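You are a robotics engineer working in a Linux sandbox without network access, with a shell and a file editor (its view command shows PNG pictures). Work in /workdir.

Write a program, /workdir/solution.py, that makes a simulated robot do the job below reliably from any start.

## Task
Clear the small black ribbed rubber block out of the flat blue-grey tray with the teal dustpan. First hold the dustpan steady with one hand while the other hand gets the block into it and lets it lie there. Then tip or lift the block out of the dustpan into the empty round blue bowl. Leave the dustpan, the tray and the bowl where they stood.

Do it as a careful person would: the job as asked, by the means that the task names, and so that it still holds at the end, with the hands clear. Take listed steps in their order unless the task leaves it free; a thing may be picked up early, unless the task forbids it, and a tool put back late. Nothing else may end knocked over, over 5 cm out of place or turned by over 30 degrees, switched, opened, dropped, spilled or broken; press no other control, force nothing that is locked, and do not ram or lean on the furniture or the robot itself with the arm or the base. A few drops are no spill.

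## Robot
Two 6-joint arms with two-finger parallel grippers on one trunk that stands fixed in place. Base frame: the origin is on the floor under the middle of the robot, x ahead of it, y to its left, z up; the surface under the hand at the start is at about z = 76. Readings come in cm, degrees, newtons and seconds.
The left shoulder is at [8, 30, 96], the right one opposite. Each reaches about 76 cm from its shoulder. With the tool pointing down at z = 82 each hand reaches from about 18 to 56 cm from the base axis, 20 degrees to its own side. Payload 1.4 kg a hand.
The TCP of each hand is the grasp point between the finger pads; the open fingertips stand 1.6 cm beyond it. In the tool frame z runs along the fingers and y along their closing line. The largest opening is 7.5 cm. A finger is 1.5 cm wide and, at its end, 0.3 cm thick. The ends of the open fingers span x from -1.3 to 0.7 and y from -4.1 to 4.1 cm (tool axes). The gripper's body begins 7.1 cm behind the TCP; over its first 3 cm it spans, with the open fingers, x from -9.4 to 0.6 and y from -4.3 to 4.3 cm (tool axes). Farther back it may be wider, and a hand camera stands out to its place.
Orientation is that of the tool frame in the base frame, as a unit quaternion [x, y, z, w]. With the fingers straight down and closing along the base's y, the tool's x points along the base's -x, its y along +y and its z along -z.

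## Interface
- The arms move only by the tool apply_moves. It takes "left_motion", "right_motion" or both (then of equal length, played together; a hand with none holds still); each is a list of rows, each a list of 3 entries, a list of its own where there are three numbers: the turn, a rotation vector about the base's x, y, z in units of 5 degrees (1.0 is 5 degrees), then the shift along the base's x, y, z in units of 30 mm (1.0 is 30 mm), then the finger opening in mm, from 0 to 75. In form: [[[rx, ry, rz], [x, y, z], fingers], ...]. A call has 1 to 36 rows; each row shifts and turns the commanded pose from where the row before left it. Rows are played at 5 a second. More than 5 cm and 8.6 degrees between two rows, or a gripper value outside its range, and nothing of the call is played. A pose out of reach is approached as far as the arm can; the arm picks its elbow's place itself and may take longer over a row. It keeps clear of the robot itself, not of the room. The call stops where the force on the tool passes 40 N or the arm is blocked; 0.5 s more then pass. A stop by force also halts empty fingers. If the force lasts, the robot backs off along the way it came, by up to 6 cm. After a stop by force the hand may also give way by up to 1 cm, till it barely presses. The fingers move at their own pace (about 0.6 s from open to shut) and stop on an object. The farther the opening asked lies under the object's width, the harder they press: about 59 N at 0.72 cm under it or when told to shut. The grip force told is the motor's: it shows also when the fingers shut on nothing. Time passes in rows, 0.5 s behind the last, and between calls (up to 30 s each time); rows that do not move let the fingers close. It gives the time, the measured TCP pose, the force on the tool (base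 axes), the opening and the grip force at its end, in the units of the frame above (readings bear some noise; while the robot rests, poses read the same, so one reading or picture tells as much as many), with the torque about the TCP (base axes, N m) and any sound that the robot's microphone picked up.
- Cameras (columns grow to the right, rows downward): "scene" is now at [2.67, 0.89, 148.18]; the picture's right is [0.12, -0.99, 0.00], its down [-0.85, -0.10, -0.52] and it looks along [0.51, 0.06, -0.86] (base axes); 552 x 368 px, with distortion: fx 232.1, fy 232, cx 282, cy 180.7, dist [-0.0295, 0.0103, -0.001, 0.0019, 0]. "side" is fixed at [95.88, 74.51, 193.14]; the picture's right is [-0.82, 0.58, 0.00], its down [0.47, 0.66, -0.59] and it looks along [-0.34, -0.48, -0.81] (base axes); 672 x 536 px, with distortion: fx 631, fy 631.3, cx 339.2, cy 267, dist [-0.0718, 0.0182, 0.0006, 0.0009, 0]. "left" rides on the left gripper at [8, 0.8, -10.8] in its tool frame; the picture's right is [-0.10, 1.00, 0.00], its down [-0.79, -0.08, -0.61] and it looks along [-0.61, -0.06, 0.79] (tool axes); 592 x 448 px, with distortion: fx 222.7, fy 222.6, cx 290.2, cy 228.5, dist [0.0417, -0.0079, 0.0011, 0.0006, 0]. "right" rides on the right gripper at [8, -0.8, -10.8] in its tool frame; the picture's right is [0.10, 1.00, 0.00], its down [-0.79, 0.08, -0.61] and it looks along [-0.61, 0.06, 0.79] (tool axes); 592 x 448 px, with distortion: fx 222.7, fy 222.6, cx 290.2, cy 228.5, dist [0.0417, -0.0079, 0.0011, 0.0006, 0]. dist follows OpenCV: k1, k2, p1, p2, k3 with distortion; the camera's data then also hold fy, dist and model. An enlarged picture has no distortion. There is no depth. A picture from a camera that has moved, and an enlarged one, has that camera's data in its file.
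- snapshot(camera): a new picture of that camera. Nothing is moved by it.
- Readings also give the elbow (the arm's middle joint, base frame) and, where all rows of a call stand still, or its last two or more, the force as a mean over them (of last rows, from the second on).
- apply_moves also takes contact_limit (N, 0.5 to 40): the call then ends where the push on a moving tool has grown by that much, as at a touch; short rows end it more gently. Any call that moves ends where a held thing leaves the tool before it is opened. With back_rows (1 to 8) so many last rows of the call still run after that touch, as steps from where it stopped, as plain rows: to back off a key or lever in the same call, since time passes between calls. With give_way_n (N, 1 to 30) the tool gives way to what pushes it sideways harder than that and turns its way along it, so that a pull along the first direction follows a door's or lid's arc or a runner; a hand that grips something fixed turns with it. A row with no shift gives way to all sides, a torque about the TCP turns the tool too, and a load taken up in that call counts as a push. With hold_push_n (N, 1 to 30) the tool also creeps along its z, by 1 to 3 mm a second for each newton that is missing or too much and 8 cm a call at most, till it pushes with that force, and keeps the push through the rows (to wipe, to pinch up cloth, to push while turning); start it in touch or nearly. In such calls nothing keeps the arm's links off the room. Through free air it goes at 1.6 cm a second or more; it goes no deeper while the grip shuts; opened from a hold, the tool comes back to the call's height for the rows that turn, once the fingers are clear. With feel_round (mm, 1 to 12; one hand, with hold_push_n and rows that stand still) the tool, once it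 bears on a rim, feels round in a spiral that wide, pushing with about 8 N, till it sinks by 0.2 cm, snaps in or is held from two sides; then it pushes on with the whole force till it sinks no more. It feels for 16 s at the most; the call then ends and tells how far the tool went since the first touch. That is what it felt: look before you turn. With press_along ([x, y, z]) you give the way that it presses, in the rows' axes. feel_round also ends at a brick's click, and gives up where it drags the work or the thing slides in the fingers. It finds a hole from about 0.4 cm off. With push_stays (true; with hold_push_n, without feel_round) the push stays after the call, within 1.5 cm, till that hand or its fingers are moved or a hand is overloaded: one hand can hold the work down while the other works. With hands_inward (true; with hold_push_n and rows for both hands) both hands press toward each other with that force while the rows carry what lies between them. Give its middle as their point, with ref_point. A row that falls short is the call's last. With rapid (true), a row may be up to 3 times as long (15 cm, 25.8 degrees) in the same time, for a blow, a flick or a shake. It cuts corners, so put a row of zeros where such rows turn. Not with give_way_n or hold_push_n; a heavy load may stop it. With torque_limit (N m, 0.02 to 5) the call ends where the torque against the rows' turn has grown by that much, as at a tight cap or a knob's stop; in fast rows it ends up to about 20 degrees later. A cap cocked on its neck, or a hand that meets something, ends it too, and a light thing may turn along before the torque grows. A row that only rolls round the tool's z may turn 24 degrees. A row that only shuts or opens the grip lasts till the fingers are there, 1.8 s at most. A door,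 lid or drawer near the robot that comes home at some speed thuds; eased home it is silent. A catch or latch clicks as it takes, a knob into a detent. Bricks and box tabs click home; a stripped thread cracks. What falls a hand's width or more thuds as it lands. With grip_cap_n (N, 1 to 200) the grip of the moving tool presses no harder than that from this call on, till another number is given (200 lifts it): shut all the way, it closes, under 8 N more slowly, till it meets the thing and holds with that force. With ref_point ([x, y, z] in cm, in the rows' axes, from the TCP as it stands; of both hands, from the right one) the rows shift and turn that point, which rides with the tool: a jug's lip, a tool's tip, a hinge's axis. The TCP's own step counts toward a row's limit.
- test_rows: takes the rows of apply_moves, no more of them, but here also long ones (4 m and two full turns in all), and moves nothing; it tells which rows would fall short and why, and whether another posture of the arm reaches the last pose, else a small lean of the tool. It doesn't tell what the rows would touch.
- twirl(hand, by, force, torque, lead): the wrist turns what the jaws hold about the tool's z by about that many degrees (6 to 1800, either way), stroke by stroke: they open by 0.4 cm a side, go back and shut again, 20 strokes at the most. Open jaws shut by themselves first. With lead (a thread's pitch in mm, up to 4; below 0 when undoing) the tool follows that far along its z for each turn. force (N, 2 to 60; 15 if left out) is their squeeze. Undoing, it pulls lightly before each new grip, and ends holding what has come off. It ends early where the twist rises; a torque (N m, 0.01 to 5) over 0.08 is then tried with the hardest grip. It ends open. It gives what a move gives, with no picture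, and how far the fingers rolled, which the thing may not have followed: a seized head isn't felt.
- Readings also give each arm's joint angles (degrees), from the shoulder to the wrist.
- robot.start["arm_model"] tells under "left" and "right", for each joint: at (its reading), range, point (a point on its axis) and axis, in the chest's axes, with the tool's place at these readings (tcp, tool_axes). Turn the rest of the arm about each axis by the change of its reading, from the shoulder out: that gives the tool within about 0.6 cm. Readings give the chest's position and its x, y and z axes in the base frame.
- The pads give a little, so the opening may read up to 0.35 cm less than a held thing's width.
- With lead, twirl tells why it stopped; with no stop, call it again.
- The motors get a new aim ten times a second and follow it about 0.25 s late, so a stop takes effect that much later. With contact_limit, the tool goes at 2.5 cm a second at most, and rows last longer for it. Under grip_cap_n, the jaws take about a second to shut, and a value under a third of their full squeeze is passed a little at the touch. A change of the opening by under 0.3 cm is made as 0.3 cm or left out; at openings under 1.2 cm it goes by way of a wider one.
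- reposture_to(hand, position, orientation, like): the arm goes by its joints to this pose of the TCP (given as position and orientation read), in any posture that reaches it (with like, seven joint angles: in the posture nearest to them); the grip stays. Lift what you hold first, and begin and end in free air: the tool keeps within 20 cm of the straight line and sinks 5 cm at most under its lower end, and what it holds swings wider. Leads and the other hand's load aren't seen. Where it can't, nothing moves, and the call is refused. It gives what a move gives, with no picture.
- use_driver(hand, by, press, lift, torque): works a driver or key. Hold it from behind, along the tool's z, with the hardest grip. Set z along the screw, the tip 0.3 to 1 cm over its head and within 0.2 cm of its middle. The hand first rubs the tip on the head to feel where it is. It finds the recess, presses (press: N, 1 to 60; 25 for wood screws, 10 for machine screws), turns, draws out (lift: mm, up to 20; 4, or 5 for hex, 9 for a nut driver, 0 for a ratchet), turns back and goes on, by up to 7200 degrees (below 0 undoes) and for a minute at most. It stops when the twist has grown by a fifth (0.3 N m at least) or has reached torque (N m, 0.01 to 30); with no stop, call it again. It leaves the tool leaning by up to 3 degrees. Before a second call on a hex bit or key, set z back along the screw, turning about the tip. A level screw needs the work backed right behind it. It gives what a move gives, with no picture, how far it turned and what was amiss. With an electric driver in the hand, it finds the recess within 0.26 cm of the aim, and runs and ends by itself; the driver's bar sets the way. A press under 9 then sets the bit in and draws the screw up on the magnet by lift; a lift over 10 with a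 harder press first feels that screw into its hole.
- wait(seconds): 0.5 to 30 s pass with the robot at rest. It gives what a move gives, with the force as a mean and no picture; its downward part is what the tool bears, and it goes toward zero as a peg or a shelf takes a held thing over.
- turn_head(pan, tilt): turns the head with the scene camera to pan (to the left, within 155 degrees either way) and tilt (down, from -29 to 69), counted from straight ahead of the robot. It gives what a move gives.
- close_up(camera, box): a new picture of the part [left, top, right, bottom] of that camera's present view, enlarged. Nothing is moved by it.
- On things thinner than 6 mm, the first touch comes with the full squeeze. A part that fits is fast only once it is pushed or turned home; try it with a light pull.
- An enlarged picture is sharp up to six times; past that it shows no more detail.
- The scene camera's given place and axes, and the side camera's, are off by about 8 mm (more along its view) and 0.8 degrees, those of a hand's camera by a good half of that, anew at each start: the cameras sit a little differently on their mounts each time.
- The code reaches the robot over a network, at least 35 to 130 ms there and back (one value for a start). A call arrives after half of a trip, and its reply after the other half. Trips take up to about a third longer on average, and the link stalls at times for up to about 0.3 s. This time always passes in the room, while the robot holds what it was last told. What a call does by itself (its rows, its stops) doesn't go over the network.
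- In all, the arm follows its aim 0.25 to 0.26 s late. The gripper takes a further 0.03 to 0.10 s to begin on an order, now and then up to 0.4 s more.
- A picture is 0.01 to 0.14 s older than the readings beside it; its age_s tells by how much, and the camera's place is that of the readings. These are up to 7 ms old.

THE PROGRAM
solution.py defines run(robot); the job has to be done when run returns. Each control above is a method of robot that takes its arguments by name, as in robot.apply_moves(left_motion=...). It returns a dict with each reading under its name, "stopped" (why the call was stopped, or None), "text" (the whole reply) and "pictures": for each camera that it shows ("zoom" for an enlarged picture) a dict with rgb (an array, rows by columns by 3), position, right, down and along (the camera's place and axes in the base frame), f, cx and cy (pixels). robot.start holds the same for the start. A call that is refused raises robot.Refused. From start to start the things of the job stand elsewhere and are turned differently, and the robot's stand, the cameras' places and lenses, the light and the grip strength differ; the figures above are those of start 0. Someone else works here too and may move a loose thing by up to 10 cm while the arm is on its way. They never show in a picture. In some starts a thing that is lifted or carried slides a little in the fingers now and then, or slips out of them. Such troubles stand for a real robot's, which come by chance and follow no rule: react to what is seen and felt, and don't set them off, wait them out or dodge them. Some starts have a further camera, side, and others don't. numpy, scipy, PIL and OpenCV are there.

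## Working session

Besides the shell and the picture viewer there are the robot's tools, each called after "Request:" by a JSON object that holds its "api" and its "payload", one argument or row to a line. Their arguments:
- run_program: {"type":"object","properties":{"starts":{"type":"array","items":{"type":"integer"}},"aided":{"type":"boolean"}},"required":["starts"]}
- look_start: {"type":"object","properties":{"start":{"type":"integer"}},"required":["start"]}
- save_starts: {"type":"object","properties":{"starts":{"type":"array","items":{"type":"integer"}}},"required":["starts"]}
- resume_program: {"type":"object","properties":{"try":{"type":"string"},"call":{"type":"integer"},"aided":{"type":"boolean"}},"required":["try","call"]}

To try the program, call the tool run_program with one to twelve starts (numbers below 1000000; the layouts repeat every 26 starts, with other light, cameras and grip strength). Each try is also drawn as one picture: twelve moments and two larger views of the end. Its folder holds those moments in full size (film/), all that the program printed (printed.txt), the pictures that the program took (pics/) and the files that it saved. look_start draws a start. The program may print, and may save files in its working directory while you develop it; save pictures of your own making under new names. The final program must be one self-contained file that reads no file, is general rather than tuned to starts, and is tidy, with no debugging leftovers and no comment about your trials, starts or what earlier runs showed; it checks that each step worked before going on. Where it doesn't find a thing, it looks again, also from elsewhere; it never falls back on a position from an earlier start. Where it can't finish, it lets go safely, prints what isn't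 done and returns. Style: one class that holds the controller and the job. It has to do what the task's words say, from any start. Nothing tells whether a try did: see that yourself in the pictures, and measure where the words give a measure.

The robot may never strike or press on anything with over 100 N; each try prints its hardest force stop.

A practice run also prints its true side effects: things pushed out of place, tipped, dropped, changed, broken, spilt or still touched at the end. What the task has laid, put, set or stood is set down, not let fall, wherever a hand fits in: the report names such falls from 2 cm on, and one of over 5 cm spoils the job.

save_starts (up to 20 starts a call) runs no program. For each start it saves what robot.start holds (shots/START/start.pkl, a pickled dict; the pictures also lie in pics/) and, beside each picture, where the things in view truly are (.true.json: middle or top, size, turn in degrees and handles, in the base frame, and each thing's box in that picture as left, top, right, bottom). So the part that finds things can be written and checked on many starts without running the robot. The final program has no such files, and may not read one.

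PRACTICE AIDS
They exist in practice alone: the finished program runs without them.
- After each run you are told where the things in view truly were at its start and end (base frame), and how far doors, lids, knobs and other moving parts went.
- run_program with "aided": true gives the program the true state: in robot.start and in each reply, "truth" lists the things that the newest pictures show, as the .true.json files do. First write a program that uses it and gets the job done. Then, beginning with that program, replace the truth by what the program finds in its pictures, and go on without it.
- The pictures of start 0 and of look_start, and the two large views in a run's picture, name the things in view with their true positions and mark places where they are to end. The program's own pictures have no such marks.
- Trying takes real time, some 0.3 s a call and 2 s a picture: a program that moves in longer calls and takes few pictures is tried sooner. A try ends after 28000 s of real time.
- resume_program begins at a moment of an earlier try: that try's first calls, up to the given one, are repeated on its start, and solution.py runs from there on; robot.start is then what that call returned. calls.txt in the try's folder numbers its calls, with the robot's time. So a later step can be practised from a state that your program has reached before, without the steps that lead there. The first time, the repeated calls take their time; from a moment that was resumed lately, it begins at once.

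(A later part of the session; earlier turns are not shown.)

```bash
cd /workdir; cat > /tmp/lay.py <<'E'
import json,pickle
from PIL import Image
for s in range(26):
    t=json.load(open(f'shots/{s}/pics/000_scene.true.json'))['things']
    d=pickle.load(open(f'shots/{s}/start.pkl','rb'))
    print('---',s,list(d['pictures']),d['left_position'],d['right_position'],d['head pan, tilt'],d['chest position'],d['pictures']['scene']['f'],d['pictures']['scene']['position'])
    for x in t:
        if 'drawer' in x['name']: continue
        print('   ',{k:v for k,v in x.items() if k not in('box','tilt','corners')})
for c,n in (('scene',3),('side',3)):
  ims=[Image.open(f'shots/{s}/pics/000_{c}.png') for s in range(26)]
  w,h=ims[0].size
  for k in range(3):
    M=Image.new('RGB',(w*3,h*3))
    for i,im in enumerate(ims[k*9:k*9+9]): M.paste(im,(i%3*w,i//3*h))
    M.save(f'/tmp/m_{c}{k}.png')
E
python3 /tmp/lay.py
```

```text
--- 0 ['scene', 'right', 'left', 'side'] [39.74, 30.09, 88.57] [39.39, -30.26, 88.47] [7.0, 59.0] [-0.0, -0.0, 96.0] 232.1 [  2.67   0.89 148.18]
    {'name': 'dustpan', 'centre': [52.2, -3.0, 79.2], 'size': [34.3, 24.5, 6.4], 'yaw': 0.0, 'foot_top_z': [76.0, 82.4], 'handles': [[40.3, -3.0, 80.9]]}
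    {'name': 'rubber grip', 'centre': [49.0, -25.0, 77.2], 'size': [6.6, 2.1, 1.6], 'yaw': -90.0, 'foot_top_z': [76.4, 78.0]}
    {'name': 'dustpan', 'top': [56.0, -3.0, 76.5], 'size': [14.3, 20.2], 'yaw': 0.0}
    {'name': 'blue wash bowl', 'centre': [57.6, 27.7, 80.6], 'size': [25.2, 24.6, 9.3], 'yaw': 148.0, 'foot_top_z': [76.0, 85.3]}
    {'name': 'grey tray', 'centre': [55.0, -29.0, 77.1], 'size': [24.0, 32.0, 2.2], 'yaw': -90.0, 'foot_top_z': [76.0, 78.2]}
    {'name': 'sponge', 'centre': [75.0, 53.0, 77.6], 'top_z': 79.2}
--- 1 ['scene', 'right', 'left', 'side'] [39.34, 30.0, 88.73] [39.84, -30.19, 88.44] [9.3, 52.2] [-0.02, 0.01, 96.0] 253.7 [  3.43   1.32 149.1 ]
    {'name': 'dustpan', 'centre': [47.2, -3.0, 79.2], 'size': [34.3, 24.5, 6.4], 'yaw': 0.0, 'foot_top_z': [76.0, 82.4], 'handles': [[35.3, -3.0, 80.9]]}
    {'name': 'rubber grip', 'centre': [44.0, -25.0, 77.2], 'size': [6.6, 2.1, 1.6], 'yaw': -90.0, 'foot_top_z': [76.4, 78.0]}
    {'name': 'dustpan', 'top': [51.0, -3.0, 76.5], 'size': [14.3, 20.2], 'yaw': 0.0}
    {'name': 'blue wash bowl', 'centre': [54.3, 26.8, 80.6], 'size': [25.2, 24.6, 9.3], 'yaw': 71.0, 'foot_top_z': [76.0, 85.3]}
    {'name': 'grey tray', 'centre': [50.0, -29.0, 77.1], 'size': [24.0, 32.0, 2.2], 'yaw': -90.0, 'foot_top_z': [76.0, 78.2]}
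    {'name': 'sponge', 'centre': [70.0, 53.0, 77.6], 'top_z': 79.2}
--- 2 ['scene', 'right', 'left', 'side'] [39.78, 30.09, 88.54] [39.89, -29.97, 88.46] [8.2, 52.1] [-0.01, -0.02, 96.0] 236.0 [  3.46   1.17 149.11]
    {'name': 'dustpan', 'centre': [52.2, -8.0, 79.2], 'size': [34.3, 24.5, 6.4], 'yaw': 0.0, 'foot_top_z': [76.0, 82.4], 'handles': [[40.3, -8.0, 80.9]]}
    {'name': 'rubber grip', 'centre': [49.0, -30.0, 77.2], 'size': [6.6, 2.1, 1.6], 'yaw': -90.0, 'foot_top_z': [76.4, 78.0]}
    {'name': 'dustpan', 'top': [56.0, -8.0, 76.5], 'size': [14.3, 20.2], 'yaw': 0.0}
    {'name': 'blue wash bowl', 'centre': [51.1, 23.7, 80.6], 'size': [25.2, 24.6, 9.3], 'yaw': -50.0, 'foot_top_z': [76.0, 85.3]}
    {'name': 'grey tray', 'centre': [55.0, -34.0, 77.1], 'size': [24.0, 32.0, 2.2], 'yaw': -90.0, 'foot_top_z': [76.0, 78.2]}
    {'name': 'sponge', 'centre': [75.0, 48.0, 77.6], 'top_z': 79.2}
--- 3 ['scene', 'right', 'left', 'side'] [39.94, 30.15, 88.55] [39.8, -29.97, 88.47] [-1.5, 60.7] [-0.0, 0.0, 95.99] 225.0 [  2.49  -0.18 147.97]
    {'name': 'dustpan', 'centre': [57.2, -8.0, 79.2], 'size': [34.3, 24.5, 6.4], 'yaw': 0.0, 'foot_top_z': [76.0, 82.4], 'handles': [[45.3, -8.0, 80.9]]}
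    {'name': 'rubber grip', 'centre': [54.0, -30.0, 77.2], 'size': [6.6, 2.1, 1.6], 'yaw': -90.0, 'foot_top_z': [76.4, 78.0]}
    {'name': 'dustpan', 'top': [61.0, -8.0, 76.5], 'size': [14.3, 20.2], 'yaw': 0.0}
    {'name': 'blue wash bowl', 'centre': [53.4, 23.6, 80.6], 'size': [25.2, 24.6, 9.3], 'yaw': -95.0, 'foot_top_z': [76.0, 85.3]}
    {'name': 'grey tray', 'centre': [60.0, -34.0, 77.1], 'size': [24.0, 32.0, 2.2], 'yaw': -90.0, 'foot_top_z': [76.0, 78.2]}
--- 4 ['scene', 'right', 'left', 'side'] [39.77, 29.91, 88.53] [39.78, -30.31, 88.43] [-2.7, 55.3] [0.01, -0.01, 96.01] 255.1 [  3.75  -0.4  147.85]
    {'name': 'dustpan', 'centre': [52.2, -3.0, 79.2], 'size': [34.3, 24.5, 6.4], 'yaw': 0.0, 'foot_top_z': [76.0, 82.4], 'handles': [[40.3, -3.0, 80.9]]}
    {'name': 'rubber grip', 'centre': [49.0, -25.0, 77.2], 'size': [6.6, 2.1, 1.6], 'yaw': -90.0, 'foot_top_z': [76.4, 78.0]}
    {'name': 'dustpan', 'top': [56.0, -3.0, 76.5], 'size': [14.3, 20.2], 'yaw': 0.0}
    {'name': 'blue wash bowl', 'centre': [56.8, 26.7, 80.6], 'size': [25.2, 24.6, 9.3], 'yaw': -163.0, 'foot_top_z': [76.0, 85.3]}
    {'name': 'grey tray', 'centre': [55.0, -29.0, 77.1], 'size': [24.0, 32.0, 2.2], 'yaw': -90.0, 'foot_top_z': [76.0, 78.2]}
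    {'name': 'sponge', 'centre': [75.0, 53.0, 77.6], 'top_z': 79.2}
--- 5 ['scene', 'right', 'left', 'side'] [39.51, 30.03, 89.11] [39.72, -30.24, 88.44] [22.9, 59.6] [0.01, 0.01, 96.01] 233.3 [  2.07   2.82 148.11]
    {'name': 'dustpan', 'centre': [52.2, -3.0, 79.2], 'size': [34.3, 24.5, 6.4], 'yaw': 0.0, 'foot_top_z': [76.0, 82.4], 'handles': [[40.3, -3.0, 80.9]]}
    {'name': 'rubber grip', 'centre': [49.0, -25.0, 77.2], 'size': [6.6, 2.1, 1.6], 'yaw': -90.0, 'foot_top_z': [76.4, 78.0]}
    {'name': 'dustpan', 'top': [56.0, -3.0, 76.5], 'size': [14.3, 20.2], 'yaw': 0.0}
    {'name': 'blue wash bowl', 'centre': [50.6, 29.8, 80.6], 'size': [25.2, 24.6, 9.3], 'yaw': -4.0, 'foot_top_z': [76.0, 85.3]}
    {'name': 'grey tray', 'centre': [55.0, -29.0, 77.1], 'size': [24.0, 32.0, 2.2], 'yaw': -90.0, 'foot_top_z': [76.0, 78.2]}
    {'name': 'sponge', 'centre': [75.0, 53.0, 77.6], 'top_z': 79.2}
--- 6 ['scene', 'right', 'left', 'side'] [39.83, 30.08, 88.56] [39.77, -30.33, 88.44] [11.0, 52.0] [-0.01, -0.0, 95.98] 257.8 [  3.4    1.56 149.12]
    {'name': 'dustpan', 'centre': [57.2, -8.0, 79.2], 'size': [34.3, 24.5, 6.4], 'yaw': 0.0, 'foot_top_z': [76.0, 82.4], 'handles': [[45.3, -8.0, 80.9]]}
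    {'name': 'rubber grip', 'centre': [54.0, -30.0, 77.2], 'size': [6.6, 2.1, 1.6], 'yaw': -90.0, 'foot_top_z': [76.4, 78.0]}
    {'name': 'dustpan', 'top': [61.0, -8.0, 76.5], 'size': [14.3, 20.2], 'yaw': 0.0}
    {'name': 'blue wash bowl', 'centre': [51.4, 26.0, 80.6], 'size': [25.2, 24.6, 9.3], 'yaw': 108.0, 'foot_top_z': [76.0, 85.3]}
    {'name': 'grey tray', 'centre': [60.0, -34.0, 77.1], 'size': [24.0, 32.0, 2.2], 'yaw': -90.0, 'foot_top_z': [76.0, 78.2]}
--- 7 ['scene', 'right', 'left', 'side'] [39.7, 30.09, 88.59] [39.76, -30.31, 88.47] [0.7, 68.1] [-0.01, 0.01, 95.97] 235.0 [1.4700e+00 8.0000e-02 1.4712e+02]
    {'name': 'dustpan', 'centre': [52.2, -3.0, 79.2], 'size': [34.3, 24.5, 6.4], 'yaw': 0.0, 'foot_top_z': [76.0, 82.4], 'handles': [[40.3, -3.0, 80.9]]}
    {'name': 'rubber grip', 'centre': [49.0, -25.0, 77.2], 'size': [6.6, 2.1, 1.6], 'yaw': -90.0, 'foot_top_z': [76.4, 78.0]}
    {'name': 'dustpan', 'top': [56.0, -3.0, 76.5], 'size': [14.3, 20.2], 'yaw': 0.0}
    {'name': 'blue wash bowl', 'centre': [53.0, 26.6, 80.6], 'size': [25.2, 24.6, 9.3], 'yaw': 171.0, 'foot_top_z': [76.0, 85.3]}
    {'name': 'grey tray', 'centre': [55.0, -29.0, 77.1], 'size': [24.0, 32.0, 2.2], 'yaw': -90.0, 'foot_top_z': [76.0, 78.2]}
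    {'name': 'sponge', 'centre': [75.0, 53.0, 77.6], 'top_z': 79.2}
--- 8 ['scene', 'right', 'left', 'side'] [39.86, 29.98, 89.05] [39.68, -30.0, 88.26] [5.8, 54.5] [-0.01, 0.01, 95.99] 234.0 [  3.23   0.79 148.77]
    {'name': 'dustpan', 'centre': [62.2, -3.0, 79.2], 'size': [34.3, 24.5, 6.4], 'yaw': 0.0, 'foot_top_z': [76.0, 82.4], 'handles': [[50.3, -3.0, 80.9]]}
    {'name': 'rubber grip', 'centre': [59.0, -25.0, 77.2], 'size': [6.6, 2.1, 1.6], 'yaw': -90.0, 'foot_top_z': [76.4, 78.0]}
    {'name': 'dustpan', 'top': [66.0, -3.0, 76.5], 'size': [14.3, 20.2], 'yaw': 0.0}
    {'name': 'blue wash bowl', 'centre': [56.5, 27.8, 80.6], 'size': [25.2, 24.6, 9.3], 'yaw': 33.0, 'foot_top_z': [76.0, 85.3]}
    {'name': 'grey tray', 'centre': [65.0, -29.0, 77.1], 'size': [24.0, 32.0, 2.2], 'yaw': -90.0, 'foot_top_z': [76.0, 78.2]}
--- 9 ['scene', 'right', 'left', 'side'] [39.98, 30.03, 88.56] [39.84, -30.34, 88.49] [9.9, 48.5] [0.0, 0.02, 96.0] 227.3 [  3.81   1.47 149.63]
    {'name': 'dustpan', 'centre': [52.2, -8.0, 79.2], 'size': [34.3, 24.5, 6.4], 'yaw': 0.0, 'foot_top_z': [76.0, 82.4], 'handles': [[40.3, -8.0, 80.9]]}
    {'name': 'rubber grip', 'centre': [49.0, -30.0, 77.2], 'size': [6.6, 2.1, 1.6], 'yaw': -90.0, 'foot_top_z': [76.4, 78.0]}
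    {'name': 'dustpan', 'top': [56.0, -8.0, 76.5], 'size': [14.3, 20.2], 'yaw': 0.0}
    {'name': 'blue wash bowl', 'centre': [49.0, 23.9, 80.6], 'size': [25.2, 24.6, 9.3], 'yaw': 54.0, 'foot_top_z': [76.0, 85.3]}
    {'name': 'grey tray', 'centre': [55.0, -34.0, 77.1], 'size': [24.0, 32.0, 2.2], 'yaw': -90.0, 'foot_top_z': [76.0, 78.2]}
    {'name': 'sponge', 'centre': [75.0, 48.0, 77.6], 'top_z': 79.2}
--- 10 ['scene', 'right', 'left', 'side'] [39.54, 30.11, 88.77] [39.65, -30.04, 88.44] [20.7, 55.4] [0.01, 0.0, 96.0] 268.6 [  2.66   2.75 148.65]
    {'name': 'dustpan', 'centre': [57.2, -3.0, 79.2], 'size': [34.3, 24.5, 6.4], 'yaw': 0.0, 'foot_top_z': [76.0, 82.4], 'handles': [[45.3, -3.0, 80.9]]}
    {'name': 'rubber grip', 'centre': [54.0, -25.0, 77.2], 'size': [6.6, 2.1, 1.6], 'yaw': -90.0, 'foot_top_z': [76.4, 78.0]}
    {'name': 'dustpan', 'top': [61.0, -3.0, 76.5], 'size': [14.3, 20.2], 'yaw': 0.0}
    {'name': 'blue wash bowl', 'centre': [52.3, 26.7, 80.6], 'size': [25.2, 24.6, 9.3], 'yaw': -20.0, 'foot_top_z': [76.0, 85.3]}
    {'name': 'grey tray', 'centre': [60.0, -29.0, 77.1], 'size': [24.0, 32.0, 2.2], 'yaw': -90.0, 'foot_top_z': [76.0, 78.2]}
--- 11 ['scene', 'right', 'left', 'side'] [39.89, 29.99, 88.54] [39.41, -30.26, 88.44] [-1.0, 45.8] [0.02, -0.0, 96.0] 245.8 [  4.2   -0.16 150.05]
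    {'name': 'dustpan', 'centre': [57.4, -2.3, 79.2], 'size': [34.3, 24.5, 6.4], 'yaw': 8.0, 'foot_top_z': [76.0, 82.4], 'handles': [[45.6, -3.9, 80.9]]}
    {'name': 'rubber grip', 'centre': [49.0, -30.0, 77.2], 'size': [6.6, 2.1, 1.6], 'yaw': -90.0, 'foot_top_z': [76.4, 78.0]}
    {'name': 'dustpan', 'top': [61.1, -1.8, 76.5], 'size': [14.3, 20.2], 'yaw': 8.0}
    {'name': 'blue wash bowl', 'centre': [52.7, 28.7, 80.6], 'size': [25.2, 24.6, 9.3], 'yaw': 8.0, 'foot_top_z': [76.0, 85.3]}
    {'name': 'grey tray', 'centre': [55.0, -34.0, 77.1], 'size': [24.0, 32.0, 2.2], 'yaw': -90.0, 'foot_top_z': [76.0, 78.2]}
    {'name': 'sponge', 'centre': [75.0, 48.0, 77.6], 'top_z': 79.2}
--- 12 ['scene', 'right', 'left', 'side'] [39.66, 29.94, 88.57] [39.77, -30.11, 88.44] [13.9, 46.1] [0.0, 0.01, 96.0] 246.3 [  3.9    2.11 149.98]
    {'name': 'dustpan', 'centre': [57.2, -8.0, 79.2], 'size': [34.3, 24.5, 6.4], 'yaw': 0.0, 'foot_top_z': [76.0, 82.4], 'handles': [[45.3, -8.0, 80.9]]}
    {'name': 'rubber grip', 'centre': [54.0, -30.0, 77.2], 'size': [6.6, 2.1, 1.6], 'yaw': -90.0, 'foot_top_z': [76.4, 78.0]}
    {'name': 'dustpan', 'top': [61.0, -8.0, 76.5], 'size': [14.3, 20.2], 'yaw': 0.0}
    {'name': 'blue wash bowl', 'centre': [50.7, 26.9, 80.6], 'size': [25.2, 24.6, 9.3], 'yaw': -98.0, 'foot_top_z': [76.0, 85.3]}
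    {'name': 'grey tray', 'centre': [60.0, -34.0, 77.1], 'size': [24.0, 32.0, 2.2], 'yaw': -90.0, 'foot_top_z': [76.0, 78.2]}
--- 13 ['scene', 'right', 'left', 'side'] [39.76, 30.08, 88.5] [39.42, -29.94, 88.45] [10.2, 63.5] [0.01, 0.01, 96.0] 285.2 [  2.01   1.18 147.62]
    {'name': 'dustpan', 'centre': [47.2, 2.0, 79.2], 'size': [34.3, 24.5, 6.4], 'yaw': 0.0, 'foot_top_z': [76.0, 82.4], 'handles': [[35.3, 2.0, 80.9]]}
    {'name': 'rubber grip', 'centre': [44.0, -20.0, 77.2], 'size': [6.6, 2.1, 1.6], 'yaw': -90.0, 'foot_top_z': [76.4, 78.0]}
    {'name': 'dustpan', 'top': [51.0, 2.0, 76.5], 'size': [14.3, 20.2], 'yaw': 0.0}
    {'name': 'blue wash bowl', 'centre': [49.5, 35.8, 80.6], 'size': [25.2, 24.6, 9.3], 'yaw': -92.0, 'foot_top_z': [76.0, 85.3]}
    {'name': 'grey tray', 'centre': [50.0, -24.0, 77.1], 'size': [24.0, 32.0, 2.2], 'yaw': -90.0, 'foot_top_z': [76.0, 78.2]}
    {'name': 'sponge', 'centre': [70.0, 58.0, 77.6], 'top_z': 79.2}
--- 14 ['scene', 'right', 'left', 'side'] [39.7, 29.7, 88.46] [39.45, -29.96, 88.47] [-4.9, 54.5] [-0.01, -0.0, 96.03] 292.6 [  3.24  -0.67 148.76]
    {'name': 'dustpan', 'centre': [52.2, -8.0, 79.2], 'size': [34.3, 24.5, 6.4], 'yaw': 0.0, 'foot_top_z': [76.0, 82.4], 'handles': [[40.3, -8.0, 80.9]]}
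    {'name': 'rubber grip', 'centre': [49.0, -30.0, 77.2], 'size': [6.6, 2.1, 1.6], 'yaw': -90.0, 'foot_top_z': [76.4, 78.0]}
    {'name': 'dustpan', 'top': [56.0, -8.0, 76.5], 'size': [14.3, 20.2], 'yaw': 0.0}
    {'name': 'blue wash bowl', 'centre': [62.2, 26.2, 80.6], 'size': [25.2, 24.6, 9.3], 'yaw': 81.0, 'foot_top_z': [76.0, 85.3]}
    {'name': 'grey tray', 'centre': [55.0, -34.0, 77.1], 'size': [24.0, 32.0, 2.2], 'yaw': -90.0, 'foot_top_z': [76.0, 78.2]}
    {'name': 'sponge', 'centre': [75.0, 48.0, 77.6], 'top_z': 79.2}
--- 15 ['scene', 'right', 'left', 'side'] [39.39, 30.05, 89.09] [39.82, -29.95, 88.44] [8.2, 63.1] [0.01, 0.02, 96.0] 281.2 [  2.11   0.96 147.66]
    {'name': 'dustpan', 'centre': [52.2, -3.0, 79.2], 'size': [34.3, 24.5, 6.4], 'yaw': 0.0, 'foot_top_z': [76.0, 82.4], 'handles': [[40.3, -3.0, 80.9]]}
    {'name': 'rubber grip', 'centre': [49.0, -25.0, 77.2], 'size': [6.6, 2.1, 1.6], 'yaw': -90.0, 'foot_top_z': [76.4, 78.0]}
    {'name': 'dustpan', 'top': [56.0, -3.0, 76.5], 'size': [14.3, 20.2], 'yaw': 0.0}
    {'name': 'blue wash bowl', 'centre': [55.3, 25.2, 80.6], 'size': [25.2, 24.6, 9.3], 'yaw': -99.0, 'foot_top_z': [76.0, 85.3]}
    {'name': 'grey tray', 'centre': [55.0, -29.0, 77.1], 'size': [24.0, 32.0, 2.2], 'yaw': -90.0, 'foot_top_z': [76.0, 78.2]}
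    {'name': 'sponge', 'centre': [75.0, 53.0, 77.6], 'top_z': 79.2}
--- 16 ['scene', 'right', 'left', 'side'] [39.93, 29.9, 88.52] [39.74, -30.26, 88.44] [-3.6, 51.1] [-0.01, 0.01, 95.98] 293.8 [  3.64  -0.51 149.25]
    {'name': 'dustpan', 'centre': [52.2, -8.0, 79.2], 'size': [34.3, 24.5, 6.4], 'yaw': 0.0, 'foot_top_z': [76.0, 82.4], 'handles': [[40.3, -8.0, 80.9]]}
    {'name': 'rubber grip', 'centre': [49.0, -30.0, 77.2], 'size': [6.6, 2.1, 1.6], 'yaw': -90.0, 'foot_top_z': [76.4, 78.0]}
    {'name': 'dustpan', 'top': [56.0, -8.0, 76.5], 'size': [14.3, 20.2], 'yaw': 0.0}
    {'name': 'blue wash bowl', 'centre': [52.3, 24.1, 80.6], 'size': [25.2, 24.6, 9.3], 'yaw': -2.0, 'foot_top_z': [76.0, 85.3]}
    {'name': 'grey tray', 'centre': [55.0, -34.0, 77.1], 'size': [24.0, 32.0, 2.2], 'yaw': -90.0, 'foot_top_z': [76.0, 78.2]}
    {'name': 'sponge', 'centre': [75.0, 48.0, 77.6], 'top_z': 79.2}
--- 17 ['scene', 'right', 'left', 'side'] [39.76, 30.29, 88.55] [39.78, -30.27, 88.47] [17.1, 63.9] [0.01, 0.0, 96.0] 238.2 [  1.77   1.96 147.58]
    {'name': 'dustpan', 'centre': [47.2, -3.0, 79.2], 'size': [34.3, 24.5, 6.4], 'yaw': 0.0, 'foot_top_z': [76.0, 82.4], 'handles': [[35.3, -3.0, 80.9]]}
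    {'name': 'rubber grip', 'centre': [44.0, -25.0, 77.2], 'size': [6.6, 2.1, 1.6], 'yaw': -90.0, 'foot_top_z': [76.4, 78.0]}
    {'name': 'dustpan', 'top': [51.0, -3.0, 76.5], 'size': [14.3, 20.2], 'yaw': 0.0}
    {'name': 'blue wash bowl', 'centre': [50.6, 25.0, 80.6], 'size': [25.2, 24.6, 9.3], 'yaw': 177.0, 'foot_top_z': [76.0, 85.3]}
    {'name': 'grey tray', 'centre': [50.0, -29.0, 77.1], 'size': [24.0, 32.0, 2.2], 'yaw': -90.0, 'foot_top_z': [76.0, 78.2]}
    {'name': 'sponge', 'centre': [70.0, 53.0, 77.6], 'top_z': 79.2}
--- 18 ['scene', 'right', 'left', 'side'] [39.7, 30.01, 88.55] [39.81, -29.95, 88.44] [0.5, 64.7] [0.01, 0.01, 96.0] 218.2 [1.9600e+00 6.0000e-02 1.4749e+02]
    {'name': 'dustpan', 'centre': [52.2, -8.0, 79.2], 'size': [34.3, 24.5, 6.4], 'yaw': 0.0, 'foot_top_z': [76.0, 82.4], 'handles': [[40.3, -8.0, 80.9]]}
    {'name': 'rubber grip', 'centre': [49.0, -30.0, 77.2], 'size': [6.6, 2.1, 1.6], 'yaw': -90.0, 'foot_top_z': [76.4, 78.0]}
    {'name': 'dustpan', 'top': [56.0, -8.0, 76.5], 'size': [14.3, 20.2], 'yaw': 0.0}
    {'name': 'blue wash bowl', 'centre': [60.5, 22.7, 80.6], 'size': [25.2, 24.6, 9.3], 'yaw': 25.0, 'foot_top_z': [76.0, 85.3]}
    {'name': 'grey tray', 'centre': [55.0, -34.0, 77.1], 'size': [24.0, 32.0, 2.2], 'yaw': -90.0, 'foot_top_z': [76.0, 78.2]}
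    {'name': 'sponge', 'centre': [75.0, 48.0, 77.6], 'top_z': 79.2}
--- 19 ['scene', 'right', 'left', 'side'] [39.68, 30.12, 88.53] [39.43, -30.15, 88.46] [10.7, 65.1] [-0.01, 0.01, 96.0] 259.6 [  1.79   1.21 147.44]
    {'name': 'dustpan', 'centre': [52.2, -3.0, 79.2], 'size': [34.3, 24.5, 6.4], 'yaw': 0.0, 'foot_top_z': [76.0, 82.4], 'handles': [[40.3, -3.0, 80.9]]}
    {'name': 'rubber grip', 'centre': [49.0, -25.0, 77.2], 'size': [6.6, 2.1, 1.6], 'yaw': -90.0, 'foot_top_z': [76.4, 78.0]}
    {'name': 'dustpan', 'top': [56.0, -3.0, 76.5], 'size': [14.3, 20.2], 'yaw': 0.0}
    {'name': 'blue wash bowl', 'centre': [50.3, 32.2, 80.6], 'size': [25.2, 24.6, 9.3], 'yaw': -169.0, 'foot_top_z': [76.0, 85.3]}
    {'name': 'grey tray', 'centre': [55.0, -29.0, 77.1], 'size': [24.0, 32.0, 2.2], 'yaw': -90.0, 'foot_top_z': [76.0, 78.2]}
    {'name': 'sponge', 'centre': [75.0, 53.0, 77.6], 'top_z': 79.2}
--- 20 ['scene', 'right', 'left', 'side'] [39.81, 29.79, 88.47] [39.82, -30.09, 88.39] [6.8, 52.6] [-0.01, -0.01, 96.0] 254.1 [  3.43   0.96 149.03]
    {'name': 'dustpan', 'centre': [52.2, -3.0, 79.2], 'size': [34.3, 24.5, 6.4], 'yaw': 0.0, 'foot_top_z': [76.0, 82.4], 'handles': [[40.3, -3.0, 80.9]]}
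    {'name': 'rubber grip', 'centre': [49.0, -25.0, 77.2], 'size': [6.6, 2.1, 1.6], 'yaw': -90.0, 'foot_top_z': [76.4, 78.0]}
    {'name': 'dustpan', 'top': [56.0, -3.0, 76.5], 'size': [14.3, 20.2], 'yaw': 0.0}
    {'name': 'blue wash bowl', 'centre': [51.2, 30.6, 80.6], 'size': [25.2, 24.6, 9.3], 'yaw': -180.0, 'foot_top_z': [76.0, 85.3]}
    {'name': 'grey tray', 'centre': [55.0, -29.0, 77.1], 'size': [24.0, 32.0, 2.2], 'yaw': -90.0, 'foot_top_z': [76.0, 78.2]}
    {'name': 'sponge', 'centre': [75.0, 53.0, 77.6], 'top_z': 79.2}
--- 21 ['scene', 'right', 'left', 'side'] [39.77, 30.16, 88.51] [39.77, -30.26, 88.44] [14.5, 51.0] [0.01, 0.01, 95.99] 283.7 [  3.4    2.06 149.26]
    {'name': 'dustpan', 'centre': [57.2, -8.0, 79.2], 'size': [34.3, 24.5, 6.4], 'yaw': 0.0, 'foot_top_z': [76.0, 82.4], 'handles': [[45.3, -8.0, 80.9]]}
    {'name': 'rubber grip', 'centre': [54.0, -30.0, 77.2], 'size': [6.6, 2.1, 1.6], 'yaw': -90.0, 'foot_top_z': [76.4, 78.0]}
    {'name': 'dustpan', 'top': [61.0, -8.0, 76.5], 'size': [14.3, 20.2], 'yaw': 0.0}
    {'name': 'blue wash bowl', 'centre': [49.9, 26.3, 80.6], 'size': [25.2, 24.6, 9.3], 'yaw': -5.0, 'foot_top_z': [76.0, 85.3]}
    {'name': 'grey tray', 'centre': [60.0, -34.0, 77.1], 'size': [24.0, 32.0, 2.2], 'yaw': -90.0, 'foot_top_z': [76.0, 78.2]}
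--- 22 ['scene', 'right', 'left', 'side'] [39.65, 29.93, 88.55] [39.8, -30.27, 88.47] [10.0, 55.2] [-0.0, 0.01, 96.0] 271.1 [  3.07   1.35 148.67]
    {'name': 'dustpan', 'centre': [57.2, -8.0, 79.2], 'size': [34.3, 24.5, 6.4], 'yaw': 0.0, 'foot_top_z': [76.0, 82.4], 'handles': [[45.3, -8.0, 80.9]]}
    {'name': 'rubber grip', 'centre': [54.0, -30.0, 77.2], 'size': [6.6, 2.1, 1.6], 'yaw': -90.0, 'foot_top_z': [76.4, 78.0]}
    {'name': 'dustpan', 'top': [61.0, -8.0, 76.5], 'size': [14.3, 20.2], 'yaw': 0.0}
    {'name': 'blue wash bowl', 'centre': [58.6, 20.6, 80.6], 'size': [25.2, 24.6, 9.3], 'yaw': -96.0, 'foot_top_z': [76.0, 85.3]}
    {'name': 'grey tray', 'centre': [60.0, -34.0, 77.1], 'size': [24.0, 32.0, 2.2], 'yaw': -90.0, 'foot_top_z': [76.0, 78.2]}
--- 23 ['scene', 'right', 'left', 'side'] [39.7, 29.91, 88.59] [39.94, -30.19, 88.47] [17.1, 56.0] [0.0, -0.01, 96.01] 259.8 [  2.75   2.26 148.57]
    {'name': 'dustpan', 'centre': [52.2, -3.0, 79.2], 'size': [34.3, 24.5, 6.4], 'yaw': 0.0, 'foot_top_z': [76.0, 82.4], 'handles': [[40.3, -3.0, 80.9]]}
    {'name': 'rubber grip', 'centre': [49.0, -25.0, 77.2], 'size': [6.6, 2.1, 1.6], 'yaw': -90.0, 'foot_top_z': [76.4, 78.0]}
    {'name': 'dustpan', 'top': [56.0, -3.0, 76.5], 'size': [14.3, 20.2], 'yaw': 0.0}
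    {'name': 'blue wash bowl', 'centre': [62.7, 28.3, 80.6], 'size': [25.2, 24.6, 9.3], 'yaw': -155.0, 'foot_top_z': [76.0, 85.3]}
    {'name': 'grey tray', 'centre': [55.0, -29.0, 77.1], 'size': [24.0, 32.0, 2.2], 'yaw': -90.0, 'foot_top_z': [76.0, 78.2]}
    {'name': 'sponge', 'centre': [75.0, 53.0, 77.6], 'top_z': 79.2}
--- 24 ['scene', 'right', 'left', 'side'] [39.59, 29.88, 88.77] [39.77, -30.25, 88.45] [13.7, 43.3] [0.02, 0.01, 96.01] 219.8 [  4.17   2.14 150.44]
    {'name': 'dustpan', 'centre': [68.4, -3.0, 79.2], 'size': [34.3, 24.5, 6.4], 'yaw': -172.0, 'foot_top_z': [76.0, 82.4], 'handles': [[80.2, -1.2, 80.9]]}
    {'name': 'rubber grip', 'centre': [54.0, -30.0, 77.2], 'size': [6.6, 2.1, 1.6], 'yaw': -90.0, 'foot_top_z': [76.4, 78.0]}
    {'name': 'dustpan', 'top': [64.7, -3.5, 76.5], 'size': [14.3, 20.2], 'yaw': -172.0}
    {'name': 'blue wash bowl', 'centre': [52.3, 30.9, 80.6], 'size': [25.2, 24.6, 9.3], 'yaw': -79.0, 'foot_top_z': [76.0, 85.3]}
    {'name': 'grey tray', 'centre': [60.0, -34.0, 77.1], 'size': [24.0, 32.0, 2.2], 'yaw': -90.0, 'foot_top_z': [76.0, 78.2]}
--- 25 ['scene', 'right', 'left', 'side'] [39.85, 30.29, 88.59] [39.73, -30.26, 88.47] [-8.0, 44.5] [0.0, 0.01, 95.99] 224.6 [  4.24  -1.24 150.24]
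    {'name': 'dustpan', 'centre': [57.2, -8.0, 79.2], 'size': [34.3, 24.5, 6.4], 'yaw': 0.0, 'foot_top_z': [76.0, 82.4], 'handles': [[45.3, -8.0, 80.9]]}
    {'name': 'rubber grip', 'centre': [54.0, -30.0, 77.2], 'size': [6.6, 2.1, 1.6], 'yaw': -90.0, 'foot_top_z': [76.4, 78.0]}
    {'name': 'dustpan', 'top': [61.0, -8.0, 76.5], 'size': [14.3, 20.2], 'yaw': 0.0}
    {'name': 'blue wash bowl', 'centre': [64.5, 23.4, 80.6], 'size': [25.2, 24.6, 9.3], 'yaw': 91.0, 'foot_top_z': [76.0, 85.3]}
    {'name': 'grey tray', 'centre': [60.0, -34.0, 77.1], 'size': [24.0, 32.0, 2.2], 'yaw': -90.0, 'foot_top_z': [76.0, 78.2]}
```

View /tmp/m_scene0.png

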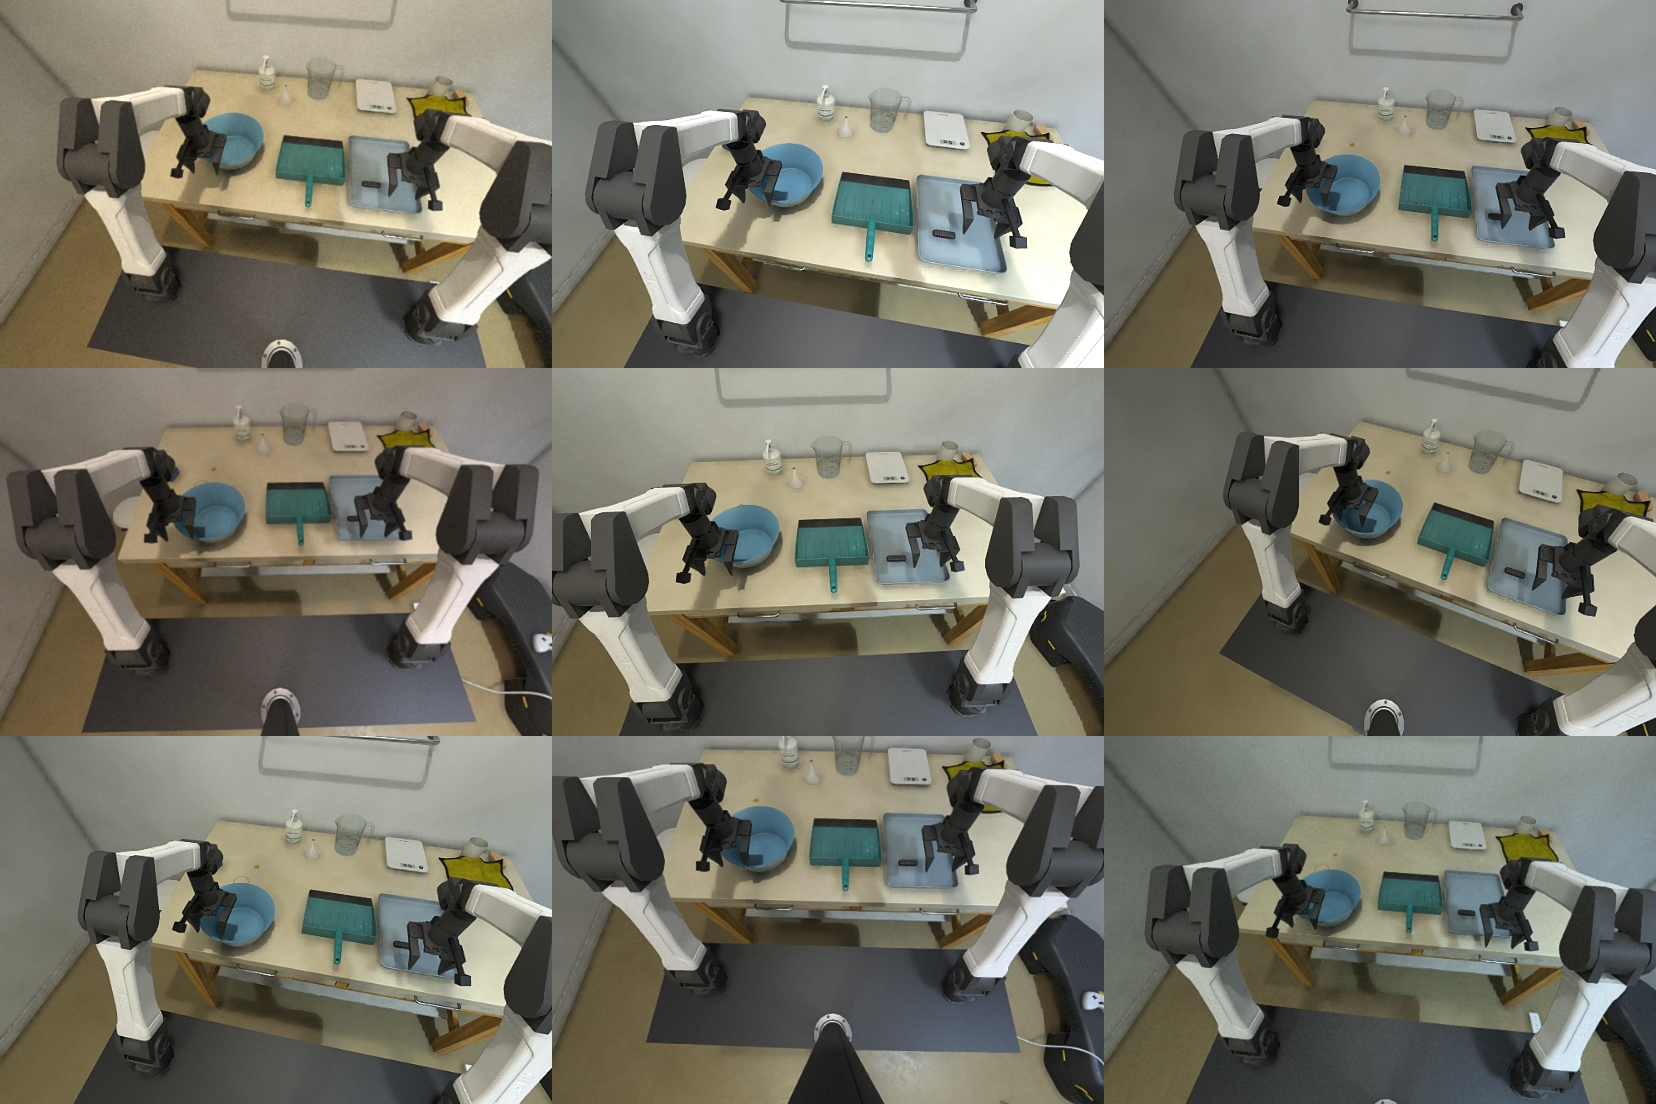

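View /tmp/m_scene1.png

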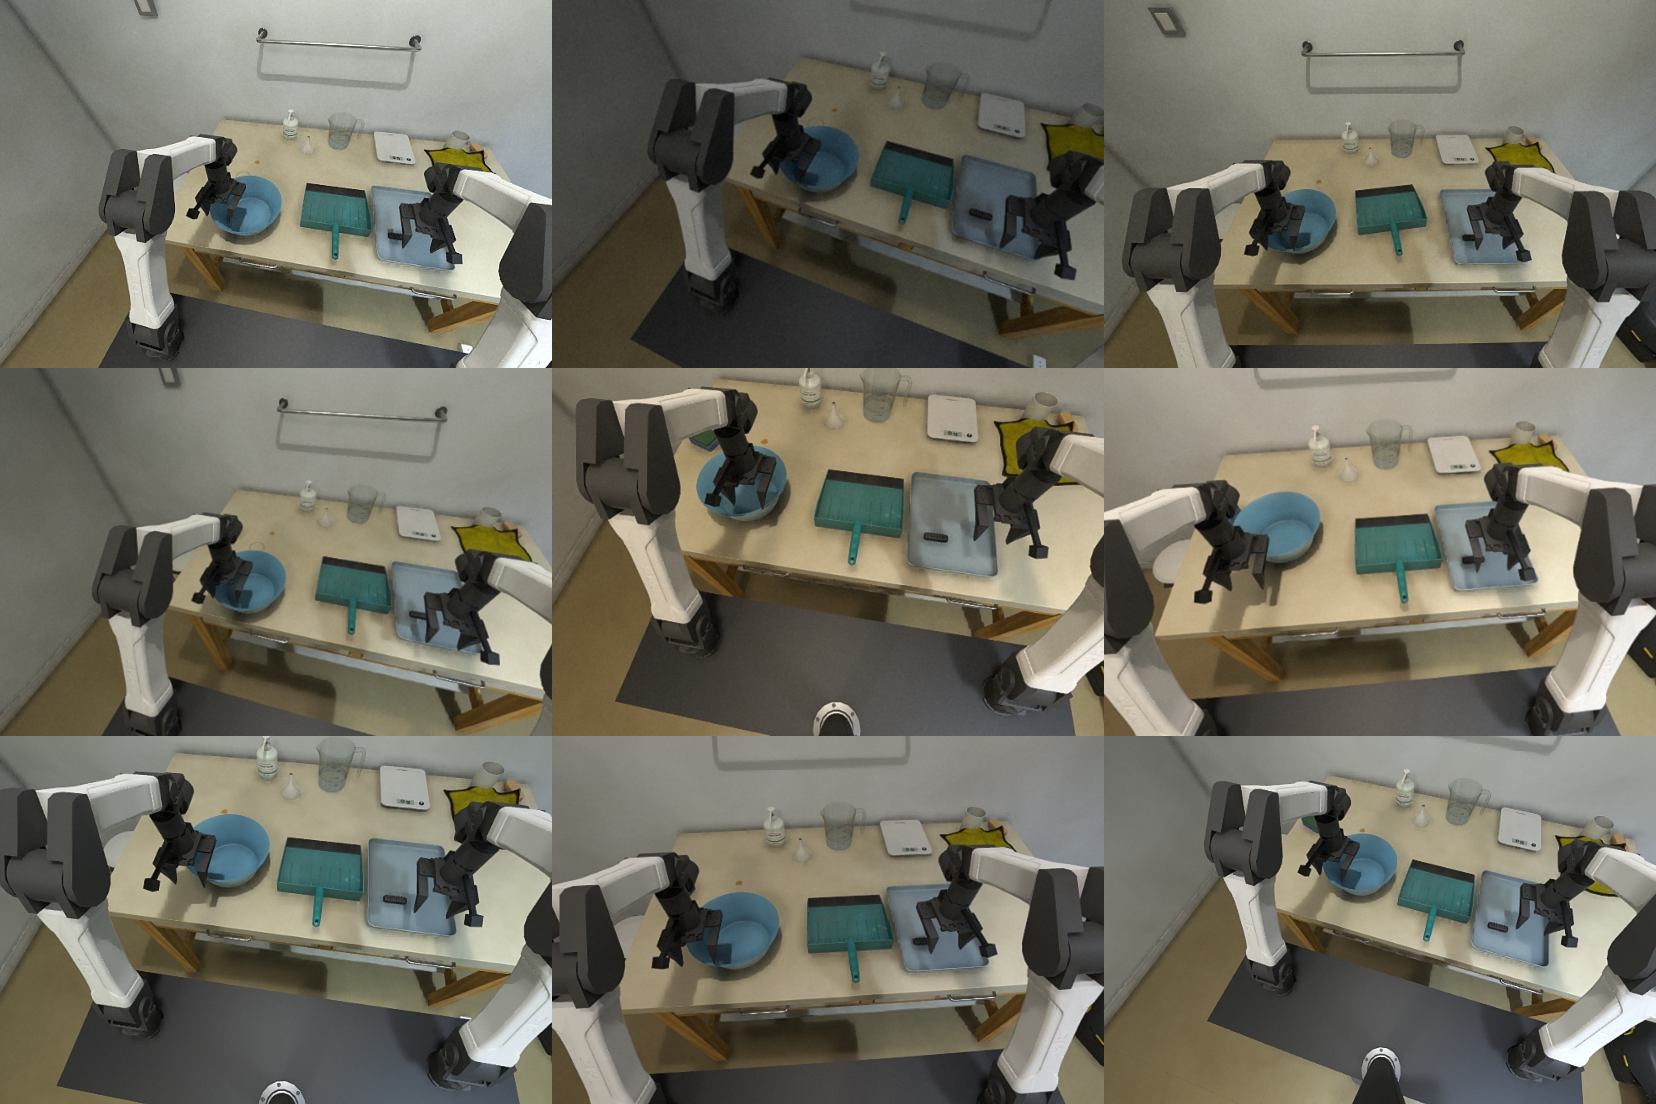

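View /tmp/m_scene2.png

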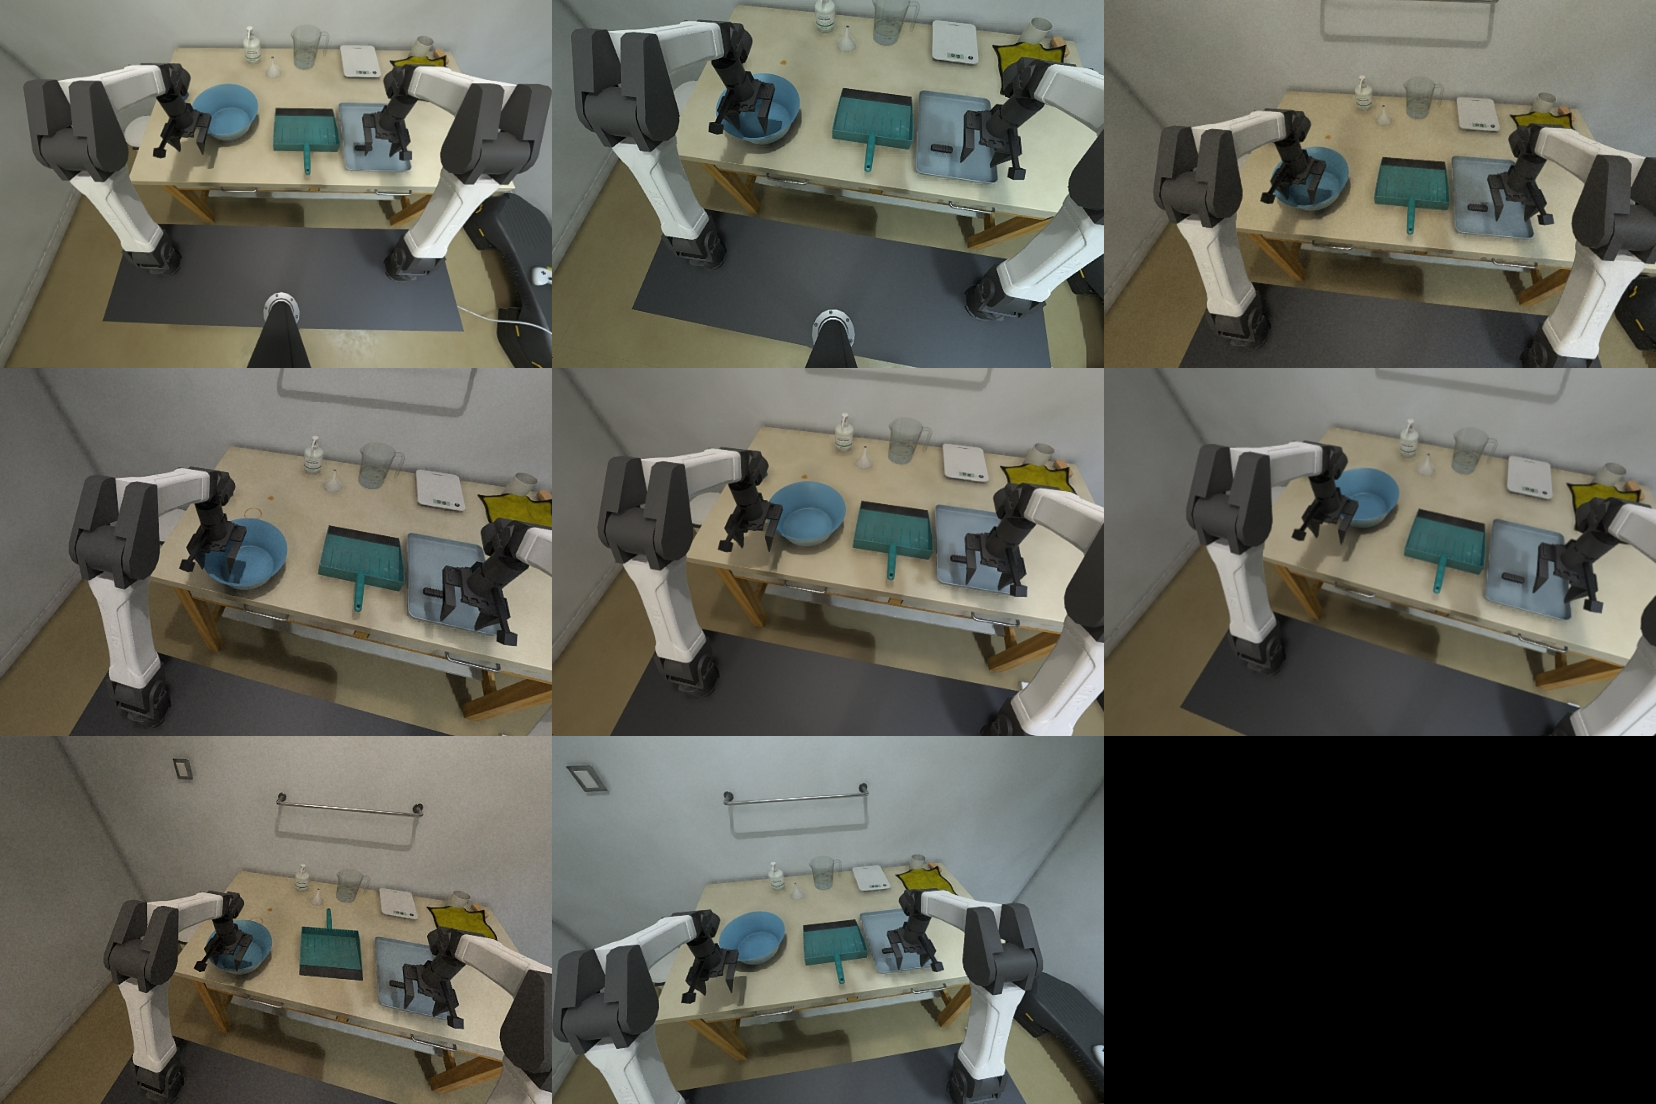

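Request:
{"api": "look_start", "payload": {
  "start": 24
}}

```text
t: 0.0
left_position: [39.59, 29.88, 88.77]
left_orientation: [0.004, 1.0, 0.001, -0.002]
left_ft_force: [0.3, 0.2, 0.2]
left_ft_torque: [-0.01, 0.03, 0.01]
left_width: 7.5
left_grip_force: 0.1
left_joint angles: [0.3, 26.6, 0.0, 92.9, 60.7, 90.1, -0.2]
left_elbow: [19.79, 29.89, 119.6]
right_position: [39.77, -30.25, 88.45]
right_orientation: [0.0, 1.0, -0.002, 0.002]
right_ft_force: [0.6, -0.2, -0.4]
right_ft_torque: [-0.04, -0.01, -0.01]
right_width: 7.5
right_grip_force: 0.1
right_joint angles: [-0.3, 26.7, 0.0, 93.3, 59.7, 90.2, -0.2]
right_elbow: [19.9, -30.09, 119.6]
chest position: [0.02, 0.01, 96.01]
chest axes: [[1.0, 0.0, 0.0], [0.0, 1.0, 0.0], [0.0, 0.0, 1.0]]
head pan, tilt: [13.7, 43.3]
pictures: runs/003_start24/pics/000_scene.png, runs/003_start24/pics/000_right.png, runs/003_start24/pics/000_left.png, runs/003_start24/pics/000_side.png
```

View /workdir/runs/003_start24/pics/000_side.png

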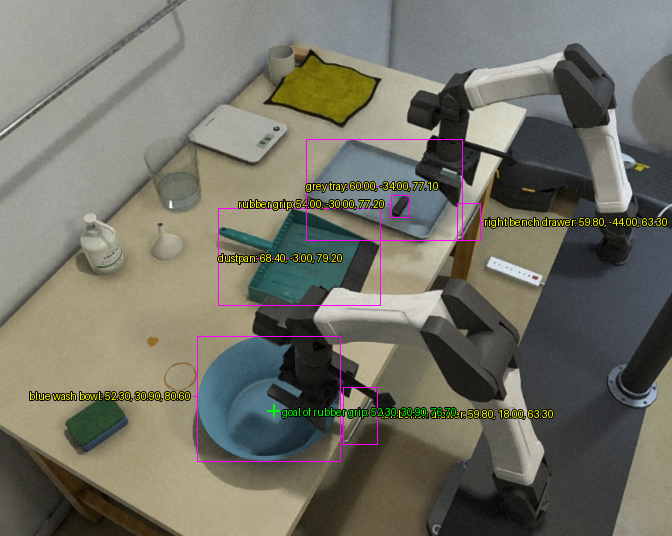

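Request:
{"api": "save_starts", "payload": {
  "starts": [26,37,50,76,102,63,1000,5003,77777,123456,999999,31,34,39]
}}

```text
shots/26: start.pkl, pics/000_scene.true.json, pics/000_right.true.json, pics/000_left.true.json, pics/000_side.true.json
shots/37: start.pkl, pics/000_scene.true.json, pics/000_right.true.json, pics/000_left.true.json, pics/000_side.true.json
shots/50: start.pkl, pics/000_scene.true.json, pics/000_right.true.json, pics/000_left.true.json, pics/000_side.true.json
shots/76: start.pkl, pics/000_scene.true.json, pics/000_right.true.json, pics/000_left.true.json, pics/000_side.true.json
shots/102: start.pkl, pics/000_scene.true.json, pics/000_right.true.json, pics/000_left.true.json, pics/000_side.true.json
shots/63: start.pkl, pics/000_scene.true.json, pics/000_right.true.json, pics/000_left.true.json, pics/000_side.true.json
shots/1000: start.pkl, pics/000_scene.true.json, pics/000_right.true.json, pics/000_left.true.json, pics/000_side.true.json
shots/5003: start.pkl, pics/000_scene.true.json, pics/000_right.true.json, pics/000_left.true.json, pics/000_side.true.json
shots/77777: start.pkl, pics/000_scene.true.json, pics/000_right.true.json, pics/000_left.true.json, pics/000_side.true.json
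shots/123456: start.pkl, pics/000_scene.true.json, pics/000_right.true.json, pics/000_left.true.json, pics/000_side.true.json
shots/999999: start.pkl, pics/000_scene.true.json, pics/000_right.true.json, pics/000_left.true.json, pics/000_side.true.json
shots/31: start.pkl, pics/000_scene.true.json, pics/000_right.true.json, pics/000_left.true.json, pics/000_side.true.json
shots/34: start.pkl, pics/000_scene.true.json, pics/000_right.true.json, pics/000_left.true.json, pics/000_side.true.json
shots/39: start.pkl, pics/000_scene.true.json, pics/000_right.true.json, pics/000_left.true.json, pics/000_side.true.json
```

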